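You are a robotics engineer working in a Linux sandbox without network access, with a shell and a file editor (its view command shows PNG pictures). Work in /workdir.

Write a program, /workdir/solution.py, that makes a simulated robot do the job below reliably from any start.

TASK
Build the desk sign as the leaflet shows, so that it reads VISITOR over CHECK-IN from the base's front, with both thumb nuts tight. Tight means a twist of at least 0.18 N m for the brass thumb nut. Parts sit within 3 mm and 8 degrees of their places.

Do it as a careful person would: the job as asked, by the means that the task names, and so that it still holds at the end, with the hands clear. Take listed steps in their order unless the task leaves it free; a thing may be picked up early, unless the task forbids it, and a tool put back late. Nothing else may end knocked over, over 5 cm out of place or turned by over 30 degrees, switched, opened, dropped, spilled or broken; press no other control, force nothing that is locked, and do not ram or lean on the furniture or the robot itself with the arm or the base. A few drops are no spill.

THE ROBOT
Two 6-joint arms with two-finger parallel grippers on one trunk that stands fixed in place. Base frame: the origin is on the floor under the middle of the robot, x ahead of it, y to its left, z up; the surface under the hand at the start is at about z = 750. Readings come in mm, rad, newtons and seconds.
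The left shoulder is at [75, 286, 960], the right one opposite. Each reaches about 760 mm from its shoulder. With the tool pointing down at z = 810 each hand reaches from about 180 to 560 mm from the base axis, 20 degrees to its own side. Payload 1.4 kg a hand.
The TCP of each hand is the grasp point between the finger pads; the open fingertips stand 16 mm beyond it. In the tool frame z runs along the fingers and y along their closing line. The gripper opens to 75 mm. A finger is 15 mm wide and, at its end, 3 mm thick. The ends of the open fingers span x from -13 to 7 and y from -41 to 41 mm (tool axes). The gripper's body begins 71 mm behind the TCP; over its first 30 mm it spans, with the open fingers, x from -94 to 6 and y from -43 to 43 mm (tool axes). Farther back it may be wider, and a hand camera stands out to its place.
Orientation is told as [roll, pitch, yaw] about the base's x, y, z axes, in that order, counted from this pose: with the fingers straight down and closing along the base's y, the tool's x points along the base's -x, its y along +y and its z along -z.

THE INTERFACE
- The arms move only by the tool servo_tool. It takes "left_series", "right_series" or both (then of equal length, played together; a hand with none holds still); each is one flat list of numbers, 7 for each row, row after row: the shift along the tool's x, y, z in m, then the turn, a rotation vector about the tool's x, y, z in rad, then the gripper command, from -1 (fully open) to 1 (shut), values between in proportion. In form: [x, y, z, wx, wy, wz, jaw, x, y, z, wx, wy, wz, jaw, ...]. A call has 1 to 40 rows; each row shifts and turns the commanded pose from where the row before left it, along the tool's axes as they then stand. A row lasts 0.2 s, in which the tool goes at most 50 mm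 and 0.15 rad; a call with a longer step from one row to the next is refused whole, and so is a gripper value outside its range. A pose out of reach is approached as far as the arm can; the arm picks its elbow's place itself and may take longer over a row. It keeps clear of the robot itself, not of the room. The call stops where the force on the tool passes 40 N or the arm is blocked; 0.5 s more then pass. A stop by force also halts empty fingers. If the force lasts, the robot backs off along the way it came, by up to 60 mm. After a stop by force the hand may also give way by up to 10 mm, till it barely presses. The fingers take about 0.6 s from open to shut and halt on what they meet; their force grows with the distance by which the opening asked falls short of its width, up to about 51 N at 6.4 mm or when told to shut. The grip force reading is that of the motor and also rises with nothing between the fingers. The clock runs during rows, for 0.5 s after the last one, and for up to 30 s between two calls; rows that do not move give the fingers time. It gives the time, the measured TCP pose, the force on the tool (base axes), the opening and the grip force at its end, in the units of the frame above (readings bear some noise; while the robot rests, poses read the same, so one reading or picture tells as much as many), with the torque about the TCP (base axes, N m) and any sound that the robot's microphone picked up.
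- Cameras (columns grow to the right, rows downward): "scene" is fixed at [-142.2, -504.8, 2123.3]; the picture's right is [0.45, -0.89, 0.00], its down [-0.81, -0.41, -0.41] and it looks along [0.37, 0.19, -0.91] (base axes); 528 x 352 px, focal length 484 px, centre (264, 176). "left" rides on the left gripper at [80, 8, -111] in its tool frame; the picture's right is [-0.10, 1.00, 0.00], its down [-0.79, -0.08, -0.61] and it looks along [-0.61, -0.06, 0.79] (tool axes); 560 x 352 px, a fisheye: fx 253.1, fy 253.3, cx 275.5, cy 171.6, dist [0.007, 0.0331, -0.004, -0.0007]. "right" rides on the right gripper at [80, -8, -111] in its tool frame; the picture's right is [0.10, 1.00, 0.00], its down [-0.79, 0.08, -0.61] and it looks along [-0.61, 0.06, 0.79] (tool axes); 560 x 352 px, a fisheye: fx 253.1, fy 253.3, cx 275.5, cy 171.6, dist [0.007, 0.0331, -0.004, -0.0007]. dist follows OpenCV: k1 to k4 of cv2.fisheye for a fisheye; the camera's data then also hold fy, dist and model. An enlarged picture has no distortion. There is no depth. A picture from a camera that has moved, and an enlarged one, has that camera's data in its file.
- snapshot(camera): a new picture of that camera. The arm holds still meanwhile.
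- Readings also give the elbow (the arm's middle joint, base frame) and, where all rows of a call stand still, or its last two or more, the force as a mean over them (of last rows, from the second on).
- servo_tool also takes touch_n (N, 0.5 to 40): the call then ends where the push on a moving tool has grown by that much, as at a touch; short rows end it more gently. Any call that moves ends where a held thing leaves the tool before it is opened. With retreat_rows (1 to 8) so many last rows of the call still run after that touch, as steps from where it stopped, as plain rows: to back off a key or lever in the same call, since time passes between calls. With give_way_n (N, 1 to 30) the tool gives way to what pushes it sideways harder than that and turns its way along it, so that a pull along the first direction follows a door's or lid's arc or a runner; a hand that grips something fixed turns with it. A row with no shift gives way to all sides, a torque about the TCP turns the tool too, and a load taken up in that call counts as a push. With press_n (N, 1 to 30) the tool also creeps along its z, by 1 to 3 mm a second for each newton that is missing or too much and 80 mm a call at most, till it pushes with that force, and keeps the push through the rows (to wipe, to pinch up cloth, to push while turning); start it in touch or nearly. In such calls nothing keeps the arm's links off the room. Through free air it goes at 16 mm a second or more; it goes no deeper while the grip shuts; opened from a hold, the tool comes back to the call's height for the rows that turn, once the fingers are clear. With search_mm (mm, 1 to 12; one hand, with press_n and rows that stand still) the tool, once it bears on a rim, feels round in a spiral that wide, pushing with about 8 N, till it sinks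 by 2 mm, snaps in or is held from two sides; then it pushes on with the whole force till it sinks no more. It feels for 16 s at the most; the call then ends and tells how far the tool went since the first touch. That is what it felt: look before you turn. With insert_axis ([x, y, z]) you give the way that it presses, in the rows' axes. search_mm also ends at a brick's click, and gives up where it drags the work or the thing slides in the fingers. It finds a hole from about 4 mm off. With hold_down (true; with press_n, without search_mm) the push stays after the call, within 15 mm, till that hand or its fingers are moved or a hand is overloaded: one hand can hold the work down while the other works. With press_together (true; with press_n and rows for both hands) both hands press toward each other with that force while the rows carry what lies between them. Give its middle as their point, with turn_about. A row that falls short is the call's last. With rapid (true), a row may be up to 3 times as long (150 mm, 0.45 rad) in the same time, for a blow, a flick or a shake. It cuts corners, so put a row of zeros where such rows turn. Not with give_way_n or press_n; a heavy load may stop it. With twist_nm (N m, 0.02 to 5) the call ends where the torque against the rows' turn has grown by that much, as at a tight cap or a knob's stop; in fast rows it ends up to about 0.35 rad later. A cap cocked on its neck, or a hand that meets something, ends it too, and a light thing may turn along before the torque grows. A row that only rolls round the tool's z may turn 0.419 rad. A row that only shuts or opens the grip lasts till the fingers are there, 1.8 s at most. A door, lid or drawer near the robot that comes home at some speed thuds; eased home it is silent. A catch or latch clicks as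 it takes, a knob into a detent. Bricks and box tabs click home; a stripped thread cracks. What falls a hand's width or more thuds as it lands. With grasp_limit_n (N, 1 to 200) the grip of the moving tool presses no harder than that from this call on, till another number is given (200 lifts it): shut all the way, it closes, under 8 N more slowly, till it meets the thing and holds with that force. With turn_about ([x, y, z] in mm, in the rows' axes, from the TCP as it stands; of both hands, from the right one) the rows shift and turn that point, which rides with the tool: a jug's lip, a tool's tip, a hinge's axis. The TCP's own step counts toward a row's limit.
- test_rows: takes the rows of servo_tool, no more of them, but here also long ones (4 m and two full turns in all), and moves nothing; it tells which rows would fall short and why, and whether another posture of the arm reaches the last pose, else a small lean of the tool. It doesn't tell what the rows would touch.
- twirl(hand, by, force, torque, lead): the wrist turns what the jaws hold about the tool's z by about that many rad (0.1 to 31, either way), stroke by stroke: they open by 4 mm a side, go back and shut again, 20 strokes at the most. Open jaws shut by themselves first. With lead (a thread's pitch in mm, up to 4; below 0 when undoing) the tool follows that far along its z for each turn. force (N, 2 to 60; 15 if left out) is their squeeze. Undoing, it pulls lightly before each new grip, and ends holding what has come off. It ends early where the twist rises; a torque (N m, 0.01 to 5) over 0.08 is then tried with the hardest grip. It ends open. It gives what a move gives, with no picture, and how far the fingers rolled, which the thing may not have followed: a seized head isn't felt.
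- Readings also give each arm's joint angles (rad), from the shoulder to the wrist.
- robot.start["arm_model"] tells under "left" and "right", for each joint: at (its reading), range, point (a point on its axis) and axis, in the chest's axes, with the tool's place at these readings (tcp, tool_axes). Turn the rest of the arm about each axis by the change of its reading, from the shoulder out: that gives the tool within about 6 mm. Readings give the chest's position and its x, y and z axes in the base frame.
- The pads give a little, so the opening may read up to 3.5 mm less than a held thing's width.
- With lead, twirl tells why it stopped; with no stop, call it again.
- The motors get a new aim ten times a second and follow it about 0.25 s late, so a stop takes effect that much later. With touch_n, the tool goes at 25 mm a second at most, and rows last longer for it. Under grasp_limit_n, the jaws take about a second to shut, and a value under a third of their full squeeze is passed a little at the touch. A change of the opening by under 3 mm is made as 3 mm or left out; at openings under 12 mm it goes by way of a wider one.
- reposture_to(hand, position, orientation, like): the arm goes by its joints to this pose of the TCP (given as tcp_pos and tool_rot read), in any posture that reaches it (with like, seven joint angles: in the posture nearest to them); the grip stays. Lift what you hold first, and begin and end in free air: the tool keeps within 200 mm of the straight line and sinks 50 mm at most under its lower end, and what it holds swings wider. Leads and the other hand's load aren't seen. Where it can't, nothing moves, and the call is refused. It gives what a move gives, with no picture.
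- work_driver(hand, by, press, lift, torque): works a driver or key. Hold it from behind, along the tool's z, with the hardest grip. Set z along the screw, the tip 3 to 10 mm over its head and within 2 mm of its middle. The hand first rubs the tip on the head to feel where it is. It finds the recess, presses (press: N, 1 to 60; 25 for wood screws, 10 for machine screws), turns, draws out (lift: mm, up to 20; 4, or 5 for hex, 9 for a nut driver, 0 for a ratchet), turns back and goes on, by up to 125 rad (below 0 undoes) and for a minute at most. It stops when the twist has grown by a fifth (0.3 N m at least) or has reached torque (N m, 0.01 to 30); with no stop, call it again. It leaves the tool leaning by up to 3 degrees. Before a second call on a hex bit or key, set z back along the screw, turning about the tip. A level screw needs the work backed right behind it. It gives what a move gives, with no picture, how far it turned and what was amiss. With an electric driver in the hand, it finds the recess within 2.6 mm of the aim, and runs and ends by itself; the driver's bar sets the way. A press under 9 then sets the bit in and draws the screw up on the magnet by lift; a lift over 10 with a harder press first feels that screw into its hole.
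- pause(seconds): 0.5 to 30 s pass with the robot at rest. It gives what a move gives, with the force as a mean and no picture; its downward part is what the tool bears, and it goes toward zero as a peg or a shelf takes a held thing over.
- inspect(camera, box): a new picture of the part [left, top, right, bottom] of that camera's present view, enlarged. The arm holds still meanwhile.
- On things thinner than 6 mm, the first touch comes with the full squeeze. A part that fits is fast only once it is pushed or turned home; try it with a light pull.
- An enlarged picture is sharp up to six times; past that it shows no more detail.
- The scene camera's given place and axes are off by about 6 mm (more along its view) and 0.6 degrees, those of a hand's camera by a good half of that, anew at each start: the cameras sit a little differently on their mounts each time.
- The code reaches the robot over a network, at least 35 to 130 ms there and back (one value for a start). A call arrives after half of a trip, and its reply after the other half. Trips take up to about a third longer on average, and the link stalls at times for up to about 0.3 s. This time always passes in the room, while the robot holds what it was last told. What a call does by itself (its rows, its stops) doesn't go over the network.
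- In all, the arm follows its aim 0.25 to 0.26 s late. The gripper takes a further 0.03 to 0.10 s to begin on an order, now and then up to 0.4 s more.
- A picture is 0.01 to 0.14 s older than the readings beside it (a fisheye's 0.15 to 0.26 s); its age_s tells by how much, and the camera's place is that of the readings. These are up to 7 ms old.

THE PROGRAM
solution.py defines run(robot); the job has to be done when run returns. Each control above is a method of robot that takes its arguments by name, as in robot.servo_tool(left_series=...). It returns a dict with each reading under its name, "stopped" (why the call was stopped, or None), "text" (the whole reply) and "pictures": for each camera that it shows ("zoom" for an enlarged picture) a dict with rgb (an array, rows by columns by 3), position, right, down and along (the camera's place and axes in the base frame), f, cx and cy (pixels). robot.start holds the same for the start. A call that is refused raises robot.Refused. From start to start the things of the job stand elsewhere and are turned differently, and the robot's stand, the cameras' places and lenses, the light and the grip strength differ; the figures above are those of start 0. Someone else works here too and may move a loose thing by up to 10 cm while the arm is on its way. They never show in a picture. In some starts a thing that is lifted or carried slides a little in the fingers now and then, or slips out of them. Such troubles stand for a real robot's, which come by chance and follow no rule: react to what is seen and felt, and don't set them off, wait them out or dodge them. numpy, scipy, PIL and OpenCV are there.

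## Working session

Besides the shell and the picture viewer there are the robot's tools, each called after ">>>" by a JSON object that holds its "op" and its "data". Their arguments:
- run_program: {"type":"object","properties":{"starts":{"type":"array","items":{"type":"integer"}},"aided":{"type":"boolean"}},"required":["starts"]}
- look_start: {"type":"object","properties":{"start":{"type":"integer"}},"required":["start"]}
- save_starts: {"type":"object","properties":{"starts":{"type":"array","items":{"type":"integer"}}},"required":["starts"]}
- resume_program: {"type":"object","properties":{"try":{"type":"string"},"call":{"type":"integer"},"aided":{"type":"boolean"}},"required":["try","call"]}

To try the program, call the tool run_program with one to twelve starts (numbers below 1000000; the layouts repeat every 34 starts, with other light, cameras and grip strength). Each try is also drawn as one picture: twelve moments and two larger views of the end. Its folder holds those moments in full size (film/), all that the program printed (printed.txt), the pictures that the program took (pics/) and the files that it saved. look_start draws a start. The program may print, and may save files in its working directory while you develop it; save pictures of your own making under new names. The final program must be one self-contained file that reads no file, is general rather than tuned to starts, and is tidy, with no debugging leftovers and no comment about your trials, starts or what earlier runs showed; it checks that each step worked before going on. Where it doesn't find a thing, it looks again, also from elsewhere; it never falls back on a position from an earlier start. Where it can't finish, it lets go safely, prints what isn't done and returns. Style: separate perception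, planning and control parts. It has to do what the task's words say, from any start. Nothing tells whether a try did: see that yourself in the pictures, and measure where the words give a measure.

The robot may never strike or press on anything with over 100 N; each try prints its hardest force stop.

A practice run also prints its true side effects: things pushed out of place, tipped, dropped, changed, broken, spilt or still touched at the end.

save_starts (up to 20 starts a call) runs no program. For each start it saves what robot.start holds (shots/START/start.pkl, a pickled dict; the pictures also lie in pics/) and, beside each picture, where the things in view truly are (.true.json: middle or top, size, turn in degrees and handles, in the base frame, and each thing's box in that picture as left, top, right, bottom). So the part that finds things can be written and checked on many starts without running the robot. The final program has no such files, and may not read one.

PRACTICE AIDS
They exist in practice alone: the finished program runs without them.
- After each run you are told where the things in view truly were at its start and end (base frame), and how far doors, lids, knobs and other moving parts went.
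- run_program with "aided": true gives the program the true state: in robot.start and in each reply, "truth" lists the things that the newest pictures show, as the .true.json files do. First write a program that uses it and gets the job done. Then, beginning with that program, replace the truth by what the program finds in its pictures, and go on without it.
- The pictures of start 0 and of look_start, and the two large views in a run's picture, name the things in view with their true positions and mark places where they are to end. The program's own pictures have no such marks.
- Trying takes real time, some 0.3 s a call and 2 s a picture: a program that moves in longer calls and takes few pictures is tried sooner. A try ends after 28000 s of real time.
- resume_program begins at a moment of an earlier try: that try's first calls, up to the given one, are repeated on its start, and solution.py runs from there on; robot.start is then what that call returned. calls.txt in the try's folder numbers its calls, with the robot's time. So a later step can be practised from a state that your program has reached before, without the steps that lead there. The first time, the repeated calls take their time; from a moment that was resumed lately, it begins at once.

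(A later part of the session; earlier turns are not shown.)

```bash
cd /workdir && cat devx.py devlog.py ed.py lg.sh dm.py rd.py
```

```text
# ---- dev helpers (appended to the sources for experiments)
import pickle, sys, os, re, time
np.set_printoptions(precision=2, suppress=True, linewidth=200, legacy="1.25")
class _U(pickle.Unpickler):
    def find_class(self, m, n):
        return globals()[n] if m in ('sol', 'solution', '__main__', __name__) and n in globals() else super().find_class(m, n)
def start_number():
    return int(re.search(r'start(\d+)', os.getcwd()).group(1))
def load_cal(hands):
    C = _U(open(f'/workdir/cal/cal{start_number()}.pkl', 'rb')).load()
    for k, h in hands.items():
        h.arm.errors = C['arms'][k].errors; h.white = C['pics'][k][0].white
    return C
def deg6(t): return np.r_[t[:3] / DEG, t[3:]]
def rel(a, b):
    m = inverse(a) @ b; return deg6(np.r_[rotation_vector(m), m[:3, 3]])
_n = [0]
def show(p, things, tag='', reach=1.5, others=()):
    k = 2 if p.distortion is not None else 1
    im = cv2.resize((255 * (p.rgb[..., ::-1] / 255.)**.75).astype('u1'), None, fx=k, fy=k, interpolation=cv2.INTER_CUBIC)
    for t in things:
        e = t.outline(transform(inverse(t.pose), p.eye))
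        for uv in p.project(transform(t.pose, e.points)):
            if np.abs(uv).max() < 2000: cv2.circle(im, tuple(int(round(v * 16)) for v in (uv + .5) * k - .5), 12, (0, 255, 0), -1, cv2.LINE_AA, 4)
    cv2.putText(im, tag, (5, 15), 0, .5, (0, 255, 255)); _n[0] += 1
    cv2.imwrite(f'dbg_{_n[0]:03d}.png', im)
def brief(h):
    r = h.reading; s = h.side
    return f"t={r['t']:.1f} stop={r['stopped']} F={np.array(r[s+'_wrist_force'])} M={np.array(r[s+'_moment'])} gap={r[s+'_finger_gap']} gf={r[s+'_grasp_force']} lag={(h.command-h.joints)*1000}"
class _P(pickle.Pickler):
    def persistent_id(self, o):
        return o.__name__ if isinstance(o, type) and globals().get(o.__name__) is o and o.__module__ == __name__ else None
_U.persistent_load = lambda self, n: globals()[n]
def dump(o, path):
    with open(path, 'wb') as f: _P(f).dump(o)
def load(path): return _U(open(path, 'rb')).load()
def _arm_state(self, d):
    self.__dict__.update(d)
    if 'footing' not in d and len(self.errors) == 35:
        e = self.errors.copy(); old = shift(*self.foot) @ twist_frame(e[6:12]) @ shift(*-self.foot)
        self.assume(e); self.footing = old; self.zeroing = np.zeros(3); self.carry(np.eye(4))
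Arm.__setstate__ = _arm_state
# ---- dev logging (appended after devx)
import traceback, json, zlib
LOG = []
class Proxy:
    def __init__(s, robot, calls=0):
        s._r, s.calls, s.t, s.start, s.Refused = robot, calls, robot.start['t'], robot.start, robot.Refused
    def __getattr__(s, n):
        f = getattr(s._r, n)
        def g(**k):
            s.calls += 1
            r = f(**k); s.t = r.get('t', s.t) or s.t
            if r.get('stopped') or re.search('thud|click|crack|sound|hear', r['text']): log('  REPLY', r['text'][:300].replace('\n', ' | '))
            return r
        return g
PX = [None]
_lf = [None]
def log(*a):
    if _lf[0] is None: _lf[0] = open('log.txt', 'w', buffering=1)
    print(f'{PX[0].t:7.1f} #{PX[0].calls}', *a, file=_lf[0])
def nm(t): return f"{type(t).__name__}{getattr(t,'letter','') or ''}@{t.place.round().astype(int)}"
def pz(p): return f"{p[:3,3].round(1)} z{p[2,:3].round(2)} yaw{heading(p[:3,0] if abs(p[2,0])<.8 else p[:3,2])/DEG:.0f}"
def gs(g): return f"w{g.width:.0f} z{np.round(g.tool[:3,2],2)} tip{transform(g.tool,(0,0,16)).round()} c{g.cost:.1f}" + (' SKEW' if g.entry is not g.tool else '')
def wrap(owner, name, before=None, after=None):
    f = owner[name] if isinstance(owner, dict) else getattr(owner, name)
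    def g(*a, **k):
        c = before(*a, **k) if before else None
        r = f(*a, **k)
        if after: after(r, c, *a, **k)
        return r
    g.__name__ = name
    owner.__setitem__(name, g) if isinstance(owner, dict) else setattr(owner, name, g)
def dbg(p, things, tag):
    k = 2 if p.distortion is not None else 1
    im = cv2.resize((255 * (p.rgb[..., ::-1] / 255.)**.75).astype('u1'), None, fx=k, fy=k, interpolation=cv2.INTER_CUBIC)
    for t in things:
        e = t.outline(transform(inverse(t.pose), p.eye))
        for uv in p.project(transform(t.pose, e.points)):
            if np.abs(uv).max() < 2000: cv2.circle(im, tuple(int(round(v * 16)) for v in (uv + .5) * k - .5), 12, (0, 255, 0), -1, cv2.LINE_AA, 4)
    cv2.putText(im, f'#{PX[0].calls} {tag}', (5, 15), 0, .5, (0, 255, 255))
    cv2.imwrite(f'd{PX[0].calls:04d}_{tag.split()[0]}.jpg', im)
_ti = Trouble.__init__
def _tinit(s, m, thing=None):
    _ti(s, m, thing); log('TROUBLE', m, thing and nm(thing), '<', ' '.join(f.name for f in traceback.extract_stack()[-9:-1][::-1] if f.name != 'g'))
Trouble.__init__ = _tinit
FIT = [0]
wrap(globals(), 'refine', None, lambda r, c, *a, **k: FIT.__setitem__(0, r))
def _conf(self, thing, picture):
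    before = thing.pose; keep('confirm', self, thing, picture)
    try: _conf0(self, thing, picture)
    finally:
        d = deg6(difference(before, thing.pose)); log(f'  confirm {nm(thing)} fit {FIT[0]:.2f}', d.round(1))
        if FIT[0] < .7 or np.abs(d).max() > 3: dbg(picture, [thing], 'confirm')
_conf0 = Scene.confirm; Scene.confirm = _conf
def keep(tag, *things):
    for p in things:
        if isinstance(p, Picture): p.masks = {}
    import io; b = io.BytesIO(); _P(b).dump(things); open(f'k{PX[0].calls:04d}_{tag}.pkl', 'wb').write(b.getvalue())
def _fih(thing, grip, picture, others):
    keep('hand', thing, grip, picture, others)
    try:
        r = _fih0(thing, grip, picture, others); fit = agreement([picture.sight(thing, 1, others)]); d = deg6(difference(grip, r))
        log(f'  in hand fit {fit:.2f} (tool axes)', d.round(1))
        if fit < .7 or np.abs(d).max() > 3: dbg(picture, [thing], 'hand')
        return r
    except Trouble:
        dbg(picture, [thing], 'hand'); raise
_fih0 = find_in_hand; find_in_hand = _fih
def _seen(r, c, self, thing, picture, *w): log(f'  as_seen fit {FIT[0]:.2f}', deg6(difference(thing.pose, r.pose)).round(1)[2:])
wrap(Scene, 'as_seen', None, _seen)
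def _rise(r, c, self, thing, point, host, picture):
    keep('rise', self, thing, point, host, picture)
    log(f'  rise {nm(thing)} {r:.1f} fit {FIT[0]:.2f}')
    if abs(r) > 1.5 or FIT[0] < .6 or not isinstance(thing, Tile): dbg(picture, [thing, host], 'rise')
wrap(Scene, 'rise', None, _rise)
def _sits(r, c, self, thing, host, picture):
    log(f'  sits {nm(thing)} {r} {OFF[0]}')
    if not r: keep('sits', self, thing, host, picture); dbg(picture, [thing, host], 'sits')
OFF = [0]
wrap(globals(), 'letter_offset', None, lambda r, *a: OFF.__setitem__(0, r))
wrap(Scene, 'sits', None, _sits)
wrap(Worker, 'lay_down', lambda s, h: log(' LAY DOWN'))
wrap(globals(), 'read_face', None, lambda r, c, tile, picture, others: log('  read', nm(tile), r))
wrap(Worker, 'study', lambda s, t: t.pose, lambda r, c, s, t: log('  study', nm(t), pz(c), '->', pz(t.pose), f'fit {FIT[0]:.2f}'))
wrap(Worker, 'pick', lambda s, h, t, g: log(' pick', h.side, nm(t), pz(t.pose), gs(g)), lambda r, c, s, h, t, g: log(f'  held gap {h.gap}'))
wrap(Worker, 'set_down', None, lambda r, c, s, h, p, st=None: log(' set down', nm(p.thing), pz(p.thing.pose)))
wrap(Worker, 'search', lambda s, k, p=None: log(' search', k.__name__, p), lambda r, c, s, *a: log(' now', [nm(t) for t in s.scene.loose]))
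wrap(Scene, 'update', lambda s, p: keep('update', s, *p))
wrap(globals(), 'fit_at', lambda k, p, s, o, plain=False, wobble=None: keep('study', k, s, o, *p) if len(p) < 4 and p and p[0].distortion is None else None, lambda r, *a, **k: FIT.__setitem__(0, r[0]))
wrap(Hand, 'trim', None, lambda r, c, h, g, *a: log(f'   trim {r:.1f}') if r > 1.5 else None)
wrap(Worker, 'survey', lambda s: log(' survey'))
wrap(Worker, 'get_bearings', None, lambda r, c, s: log('scene', '\n   '.join(f'{type(t).__name__} {pz(t.pose)}' for t in s.scene.things())))
wrap(Seating, 'push', None, lambda r, c, s, *a, **k: log('  seat', a[-1][2], 'W' * (len(a[-1]) > 3), s.felt().round(1)))
wrap(Seating, 'touch_down', None, lambda r, c, s: log('  touched', s.felt().round(1), 'side', s.slot.side))
wrap(Mounting, 'push', None, lambda r, c, s, *a, **k: log('  mount', s.felt().round(1), 'gap', s.hand.gap))
wrap(Threading, 'push', None, lambda r, c, s, *a: log('  thread', s.felt().round(1), 'gap', s.hand.gap, 'M', s.hand.twist, len(a[1])))
wrap(Screwing, 'turn', None, lambda r, c, s, y: log(f'  turn {s.yaw/DEG:.1f} (aim {y[-1]/DEG:.1f}) M {s.hand.twist} gap {s.hand.gap} at', (s.hand.tool[:3, 3] - s.tip).round(1)))
wrap(Screwing, 'tighten', lambda s: log(' tighten', np.round(s.friction, 2)), lambda r, c, s: log(' tight', r))
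def save(job, path):
    robots = [h.__dict__.pop('robot') for h in job.hands.values()]
    readings = [h.reading for h in job.hands.values()]
    for h in job.hands.values(): h.reading = {k: v for k, v in h.reading.items() if k != 'pictures'}; h.lens.masks = {}
    steps = job.__dict__.pop('steps')
    rgbs = [h.lens.rgb for h in job.hands.values()]
    for h in job.hands.values(): h.lens.rgb = np.zeros_like(h.lens.rgb)
    import io; b = io.BytesIO(); _P(b).dump(job); open(path, 'wb').write(zlib.compress(b.getvalue(), 1))
    job.steps = steps
    for h, r, d, rgb in zip(job.hands.values(), robots, readings, rgbs): h.robot, h.reading, h.lens.rgb = r, d, rgb
def restore(path, robot):
    import io; job = _U(io.BytesIO(zlib.decompress(open(path, 'rb').read()))).load()
    for h in job.hands.values(): h.robot = robot
    keep = dict(job.__dict__); wi = Worker.__init__; Worker.__init__ = lambda s, r: None
    Job.__init__(job, robot); Worker.__init__ = wi; job.__dict__.update(keep); job.__dict__.setdefault('stuck_with', None)
    return job
def _step(name):
    def before(s, *a):
        log('STEP', name, *a); save(s, f'job{PX[0].calls:04d}.pkl')
    wrap(Job, name, before)
    f = getattr(Job, name)
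    def g(*a):
        try: return f(*a)
        except Trouble: raise
        except Exception: log('ERROR', traceback.format_exc()); print(traceback.format_exc()[-400:]); raise
    setattr(Job, name, g)
for _name in ('put_tile', 'check_row', 'put_rail', 'start_nut', 'tighten_nut', 'recover'): _step(_name)
def begin(robot, resume=None):
    PX[0] = Proxy(robot, int(re.search(r'job(\d+)', resume).group(1)) if resume else 0)
    return restore(resume, PX[0]) if resume else Job(PX[0])
def sub(f,a,b):
    import glob
    f=glob.glob('/workdir/src/'+f+'*')[0]
    s=open(f).read(); assert s.count(a)==1,(f,a,s.count(a)); open(f,'w').write(s.replace(a,b))
#!/bin/bash
# lg.sh RUN START [pattern]
f=$(ls -d /workdir/runs/$1_start$2)/log.txt
grep -E "${3:-TROUBLE|STEP|REPLY|search|study|Error|survey}" $f | cut -c1-${4:-170}
import sys,glob,cv2,numpy as np
from mont import mont
d=sys.argv[1]; ims=[]
for pat in sys.argv[3:]:
    for f in sorted(glob.glob(f'runs/{d}/d{pat}*.jpg')):
        im=cv2.imread(f); w=1400//int(sys.argv[2]); ims.append(cv2.resize(im,(w,int(w*im.shape[0]/im.shape[1])),interpolation=cv2.INTER_AREA))
h=max(i.shape[0] for i in ims); ims=[np.pad(i,((0,h-i.shape[0]),(0,0),(0,0))) for i in ims]
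mont(ims,'v/a.png',int(sys.argv[2]))
from off import *
import glob
import sol as S
exec(open("/workdir/compat.py").read())
class U(pickle.Unpickler):
    def find_class(s,m,n): return getattr(sol,n) if hasattr(sol,n) and m in('sol','__main__','solution') else super().find_class(m,n)
    def persistent_load(s,n): return getattr(sol,n)
def sload(s):
    return U(open(sorted(glob.glob(f'runs/*_start{s}/survey*.pkl'))[-1],'rb')).load()
def tletter(s,place):
    T=[t for t in truth(s%34) if 'tile' in t['name']]; t=min(T,key=lambda t:np.linalg.norm(place-t['centre']))
    if np.linalg.norm(place-t['centre'])>18: return None,None
    return ('-' if 'dash' in t['name'] else t['name'].split()[1].upper()),t
if __name__=='__main__':
    ims=[]
    for s in map(int,sys.argv[1:]):
        D=sload(s); sc=D['scene']
        for t,pose,p in D['reads']:
            seen=Tile(pose); f=refine(seen,[p],sc.things(t),(4,2),np.r_[[1*DEG]*3,2.,2.,1.]); v,d=face_view(p,seen.pose,sc.things(t))
            im=np.zeros((200,130,3),'u1')
            if v is not None:
                sco=sorted((cv2.matchTemplate(np.rot90(v,2*tu).copy(),glyph(l),cv2.TM_CCOEFF_NORMED).max(),l,tu) for l in STROKES for tu in range(1+(l not in SAME_UPSIDE_DOWN)))
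                w=cv2.resize(np.clip(v*220/np.percentile(v,99),0,255).astype('u1'),None,fx=2,fy=2); im[:w.shape[0],:w.shape[1]]=w[...,None]
                cv2.putText(im,f'{sco[-1][1]}{sco[-1][0]:.2f} {sco[-2][1]}{sco[-2][0]:.2f}',(0,170),0,.45,(0,255,255)); cv2.putText(im,f'{tletter(s,t.place)[0]} d{d:.1f} m{marking(v):.2f}',(0,190),0,.45,(0,255,255))
            else: cv2.putText(im,f'{tletter(s,t.place)[0]} none',(0,190),0,.45,(0,255,255))
            ims.append(im)
    mont(ims,'v/a.png',11)
```

```bash
cd /workdir && cat src/30_shapes.py
```

```text
# ======================================================================================
# Models: the things of the job and the gripper
# ======================================================================================
# Every part's x points away from the reader, its y to the reader's left and its z up.

DESK = 750.0
TILE = np.array([12.0, 30.0, 48.0])
SLOT_SIZE, SLOT_PITCH, SLOT_DEPTH = (13.2, 31.2), 34.0, 7.0
LOWER_ROW, UPPER_ROW = "CHECK-IN", "VISITOR"
HALF_LENGTH, POST_Y = 168.0, 152.0
PLATE_TOP, BASE_TOP = 6.0, 22.0
POST_STEPS = ((8.5, 63.5), (6.0, 119.5), (3.0, 143.5))
POST_TIP = POST_STEPS[-1][1]
NUT_HEAD, NUT_COLLAR, NUT_SEAT = (12.7, -3.0, 8.0), (9.5, -8.0, -3.0), 137.5
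TRAY_TOP, TRAY_FLOOR, CRADLE_TOP = 11.0, 5.0, 14.0

# What tells the inner side of an edge from the outer one; from RIDGE on any change will do.
BLUE, WARM, BRASS, BRIGHT, DARK, DIM, RIDGE, BORE = range(8)
Edges = namedtuple("Edges", "points along inward cue")


def join_edges(parts):
    parts = [Edges(np.zeros((0, 3)), np.zeros((0, 3)), np.zeros((0, 3)), np.zeros(0, int)), *parts]
    return Edges(*(np.concatenate(column) for column in zip(*parts)))


def line_edge(start, end, inward, cue, step=3.0, trim=1.5):
    start, end = np.array(start, float), np.array(end, float)
    length = np.linalg.norm(end - start)
    along = (end - start) / length
    count = max(2, int(length / step))
    points = start + np.linspace(trim, length - trim, count)[:, None] * along
    return Edges(points, np.tile(along, (count, 1)), np.tile(inward, (count, 1)) * 1.0,
                 np.full(count, cue))


def ring_edge(radius, height, centre, cue, outside=False, count=16):
    points = circle(radius, height, count, centre)
    radial = circle(1, 0, count)
    return Edges(points, np.cross(UP, radial), radial if outside else -radial, np.full(count, cue))


def box_outline(eye, low, high, cue, step, bevel=0.0, pinched=None):
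    """The edges of a box that bound it as seen from the eye. If it is pinched along an axis, all
    edges in view that run from finger to finger count, and the more."""
    bounds, axes, parts = np.array([low, high], float), np.eye(3), []
    facing = np.array([eye < bounds[0], eye > bounds[1]])
    for a, b, c in ((0, 1, 2), (0, 2, 1), (1, 2, 0)):
        for i, j in itertools.product((0, 1), (0, 1)):
            faces = int(facing[i, a]) + facing[j, b]
            if faces == 1 or (faces == 2 and c == pinched):
                inward = (1 - 2 * i) * axes[a] + (1 - 2 * j) * axes[b]
                corner = bounds[i, a] * axes[a] + bounds[j, b] * axes[b] + bevel * inward
                style = (DIM if faces == 1 else RIDGE, np.ptp(bounds[:, c]) / 20) if c == pinched else (cue, step)
                parts.append(line_edge(*corner + bounds[:, c, None] * axes[c], inward, *style))
    return parts


def cylinder_outline(eye, radius, bottom, top, centre, cue, step=3.0):
    offset = eye[:2] - centre
    if np.linalg.norm(offset) < radius + 3:
        return []
    parts = []
    for side in (-1, 1):
        angle = heading(offset) + side * np.arccos(radius / np.linalg.norm(offset))
        radial = np.array([np.cos(angle), np.sin(angle), 0])
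        foot = np.r_[centre, 0] + radius * radial
        parts.append(line_edge(foot + bottom * UP, foot + top * UP, -radial, cue, step))
    return parts


def slot_y(index, count):
    return ((count - 1) / 2 - index) * SLOT_PITCH


def slot_rims(count, height):
    x, y = np.array(SLOT_SIZE) / 2
    parts = []
    for middle in slot_y(np.arange(count), count):
        for s in (-1, 1):
            parts.append(line_edge((s * x, middle - y, height), (s * x, middle + y, height),
                                   (s, 0, 0), BRIGHT, 5.0, 3.0))
            parts.append(line_edge((-x, middle + s * y, height), (x, middle + s * y, height),
                                   (0, s, 0), BRIGHT, 3.0, 2.5))
    return parts


class Thing:
    """A rigid part: its pose, its convex pieces and the edges by which it is seen."""

    solids, pinched = (), None
    slack = (0.5 * DEG, 0.5)  # how far it may be off square and off the middle between the pads

    def __init__(self, pose):
        self.pose = pose

    @property
    def bulk(self):
        """The pieces that a hand keeps clear of."""
        return self.solids

    @property
    def corners(self):
        return transform(self.pose, np.concatenate([solid.corners for solid in self.solids]))

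    @property
    def place(self):
        return self.pose[:3, 3]

    def distance(self, points):
        local = transform(inverse(self.pose), points)
        return np.min([solid.distance(local) for solid in self.solids], axis=0)


class Tile(Thing):
    """Its origin is its middle; the letter is on the face toward -x."""

    solids = (Solid.box(-TILE / 2, TILE / 2),)
    radius, colour, name = 30.0, "blue", "a tile"
    core = box_corners((-2, -9, -17), (2, 9, 17))
    letter, slack = None, (0.05 * DEG, 0.15)

    @property
    def aliases(self):
        """Turns that leave it looking the same, as far as is known."""
        same = self.letter is None or self.letter in SAME_UPSIDE_DOWN
        return [np.eye(4), *[frame(rot_x(np.pi))] * same]

    def pose_like(self, other):
        """Of the poses in which it fills the same room, the one most like another."""
        poses = [self.pose @ np.diag([x, y, x * y, 1]) for x in (1, -1) for y in (1, -1)]
        return max(poses, key=lambda pose: np.trace(pose[:3, :3].T @ other[:3, :3]))

    def outline(self, eye):
        return join_edges(box_outline(eye, -TILE / 2, TILE / 2, BLUE, 3.0, 0.25, self.pinched))


class Nut(Thing):
    """Its origin is its middle; z runs from the collar to the knurled head."""

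    solids = (Solid.cylinder(*NUT_HEAD), Solid.cylinder(*NUT_COLLAR))
    radius, colour, name = 16.0, "brass", "a thumb nut"
    core = circle(8, 3, 8)
    aliases = [frame(rot_z(angle * DEG)) for angle in range(0, 360, 15)]

    def pose_like(self, other):
        """Its pose with its y level, so that the fingers can close along it."""
        axis = self.pose[:3, 2]
        level = unit(np.cross(UP, axis)) if abs(axis[2]) < 0.9999 else other[:3, 1] * (1, 1, 0)
        return frame(np.c_[np.cross(unit(level), axis), unit(level), axis], self.place)

    def outline(self, eye):
        parts = []
        for radius, bottom, top in (NUT_HEAD, NUT_COLLAR):
            parts += cylinder_outline(eye, radius, bottom, top, (0, 0), BRASS, 2.0)
            for height, up in ((bottom, -1), (top, 1)):
                ring = ring_edge(radius, height, (0, 0), BRASS, count=32)
                bounds = ((eye[2] - height) * up > 0) != (((ring.points - eye) * ring.inward).sum(1) > 0)
                ring = ring._replace(inward=ring.inward - up * UP)
                parts.append(Edges(*(column[bounds] for column in ring)))
        edges = join_edges(parts)
        beyond = eye + 2 * (edges.points - 0.5 * edges.inward - eye)
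        bounds = ~np.any([solid.hides(eye, beyond) for solid in self.solids], axis=0)
        bores = [ring_edge(3.1, height, (0, 0), BORE, count=24)
                 for height in (NUT_HEAD[2], NUT_COLLAR[1]) if unit(eye - height * UP)[2] * np.sign(height) > 0.25]
        return join_edges([Edges(*(column[bounds] for column in edges)), *bores])


class Tray(Thing):
    """A flat block with a grid of slots and the peg for a nut."""

    solids = (Solid.box((-100, -85, 0), (100, 85, TRAY_TOP)),
              *(Solid.cylinder(2.5, TRAY_TOP, TRAY_TOP + 9, (-75, y)) for y in (-52, 0)))
    slots = [(x, y) for x in (75, 0) for y in (-52, 0, 52)] + [(-75, 52)]
    radius = 135.0


class Cradle(Thing):
    """A plate with two bars, across which the rails lie side by side."""

    solids = (Solid.box((-52, -98, 0), (52, 98, 4)),
              *(Solid.box((-52, y - 8, 0), (52, y + 8, CRADLE_TOP)) for y in (-90, 90)))
    radius = 115.0


class Leaflet(Thing):
    """A leaning board; its origin is the middle of its foot."""

    face = frame(rot_y(30 * DEG))
    solids = (Solid(np.r_[transform(face, box_corners((0, -212, 0), (6, 212, 308))),
                          box_corners((0, -212, 0), (170, 212, 0))]),)
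    radius = 380.0
    plan_middle, plan_half = np.array([0, -100, 51.0]), np.array([0, 92.4, 22.4])

    def outline(self, eye):
        """The edges of the sign's dark plan, which is printed at the lower right."""
        ways = np.array([(0, -1, -1), (0, 1, -1), (0, 1, 1), (0, -1, 1)])
        corners = transform(self.face, self.plan_middle + ways * self.plan_half)
        return join_edges([line_edge(a, b, corners.mean(0) - (a + b) / 2, DARK, 5.0)
                           for a, b in zip(corners, np.roll(corners, 1, 0))])


class Stand(Thing):
    """The slab on which the robot's arms stand; it reaches over the desk's edge."""

    bounds = ((-100, -435, 800), (160, 435, 860))
    solids = (Solid.box(*bounds), Solid.cylinder(60, 860, 1010, (60, -300)),
              Solid.cylinder(60, 860, 1010, (60, 300)))
    radius = 1200.0

    def outline(self, eye):
        edges = join_edges(box_outline(eye, *self.bounds, DARK, 15.0))
        return Edges(*(column[edges.points[:, 0] > 90] for column in edges))


class Base(Thing):
    """Its origin is on the desk, under the middle of the row of slots."""

    radius = 230.0
    posts = [(0.0, -POST_Y), (0.0, POST_Y)]
    strip = ((-20, -HALF_LENGTH, PLATE_TOP), (20, HALF_LENGTH, BASE_TOP))
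    solids = (Solid.box(*strip), Solid.box((-45, -172, 0), (45, 172, PLATE_TOP)),
              *(Solid.cylinder(radius, BASE_TOP, top, post)
                for post in posts for radius, top in POST_STEPS))
    bulk = (*solids, *(Solid.cylinder(6, BASE_TOP, POST_TIP, post) for post in posts))
    row, height = LOWER_ROW, BASE_TOP
    rims = slot_rims(len(row), height)

    def outline(self, eye):
        parts = box_outline(eye, *self.strip, WARM, 8.0) + self.rims
        for post in self.posts:
            bottom = BASE_TOP
            for radius, top in POST_STEPS:
                parts += cylinder_outline(eye, radius, bottom, top - 1, post, WARM)
                bottom = top
        return join_edges(parts)


class Rail(Thing):
    """Its origin is the middle of its underside."""

    radius, colour, row = 170.0, "wood", UPPER_ROW
    core = np.c_[np.tile((-9, 9), 12), np.linspace(-160, 160, 24), np.full(24, 9)]
    aliases = [np.eye(4), frame(rot_z(np.pi))]

    def __init__(self, pose, slotted):
        super().__init__(pose)
        self.slotted, self.name = slotted, "the slotted rail" if slotted else "the top rail"
        self.seat = POST_STEPS[0 if slotted else 1][1]
        self.height, self.hole = (14.0, 6.65) if slotted else (10.0, 3.75)
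        self.bounds = ((-14, -HALF_LENGTH, 0), (14, HALF_LENGTH, self.height))
        self.solids = (Solid.box(*self.bounds),)
        self.rims = [ring_edge(self.hole, self.height, post, BRIGHT, True) for post in Base.posts]
        if slotted:
            self.rims += slot_rims(len(self.row), self.height)

    def outline(self, eye):
        return join_edges(box_outline(eye, *self.bounds, WARM, 8.0) + self.rims)


class Fingertips(Thing):
    """The open fingers as their own camera sees them; they tell how it is mounted."""

    def __init__(self, picture):
        self.picture = picture

    @property
    def pose(self):
        return self.picture.tool

    def outline(self, eye):
        parts = []
        for s in (-1, 1):
            parts += [line_edge((6.9, s * 40.15, 12), (7, s * 43.65, -8), (0, -s, 0), DARK, 2, 0),
                      line_edge((7, s * 46.8, -18), (7, s * 57.7, -44), (0, -s, 0), DARK, 2.8, 0),
                      line_edge((-14.2, s * 37.5, 6), (-30.2, s * 37.5, -18), (0, s, 0), DARK, 2.8, 0),
                      line_edge((5.9, s * 38.5, 16), (5.9, s * 39.3, 16), (0, 0, -1), DARK, 0.25, 0)]
        return join_edges(parts)


FINGER_SECTIONS = ((16, -8, 3), (-10, -26, 6.5), (-48, -58, 22), (-60, -94, 23))


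@functools.lru_cache(maxsize=None)
def gripper_solids(gap):
    """The fingers and the body, in the tool's frame."""
    def slab(z, back, thickness, side):
        return [(x, side * (gap / 2 + t), z) for x in (back, 7) for t in (0, thickness)]

    fingers = [Solid(slab(*lower, side) + slab(*upper, side))
               for side in (-1, 1) for lower, upper in zip(FINGER_SECTIONS, FINGER_SECTIONS[1:])]
    width = max(43, gap / 2 + 23)
    return fingers + [Solid.box((-94, -width, -101), (7, width, -60)),
                      Solid.cylinder(32, -200, -101, (-44, 0))]


def arc(centre, radii, start, end):
    angles = np.linspace(start, end, 24) * DEG
    return list(np.c_[np.cos(angles), np.sin(angles)] * radii + centre)


STROKES = {
    "-": [[(-5, 0), (5, 0)]],
    "C": [arc((1, 0), (8.3, 11.7), 35, 325)],
    "E": [[(7, 11.5), (-6.5, 11.5), (-6.5, -11.5), (7, -11.5)], [(-6.5, 0), (4.5, 0)]],
    "H": [[(-7.3, 11.5), (-7.3, -11.5)], [(7.3, 11.5), (7.3, -11.5)], [(-7.3, 0), (7.3, 0)]],
    "I": [[(0, 11.5), (0, -11.5)]],
    "K": [[(-6.5, 11.5), (-6.5, -11.5)], [(7.3, 11.5), (-6.5, -2)], [(-2, 2), (7.5, -11.5)]],
    "N": [[(-7.3, -11.5), (-7.3, 11.5), (7.3, -11.5), (7.3, 11.5)]],
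    "O": [arc((0, 0), (8.3, 11.7), 0, 360)],
    "R": [[(-6, -11.5), (-6, 11.5), *arc((1, 5.7), 5.8, 90, -90), (-6, 0)], [(0, 0), (7, -11.5)]],
    "S": [arc((0, 5.8), (6.5, 5.8), 25, 270) + arc((0, -5.8), (6.5, 5.8), 90, -155)],
    "T": [[(-8, 11.5), (8, 11.5)], [(0, 11.5), (0, -11.5)]],
    "V": [[(-8.3, 11.5), (0, -11.5), (8.3, 11.5)]],
}
SAME_UPSIDE_DOWN = "-HINOS"
```

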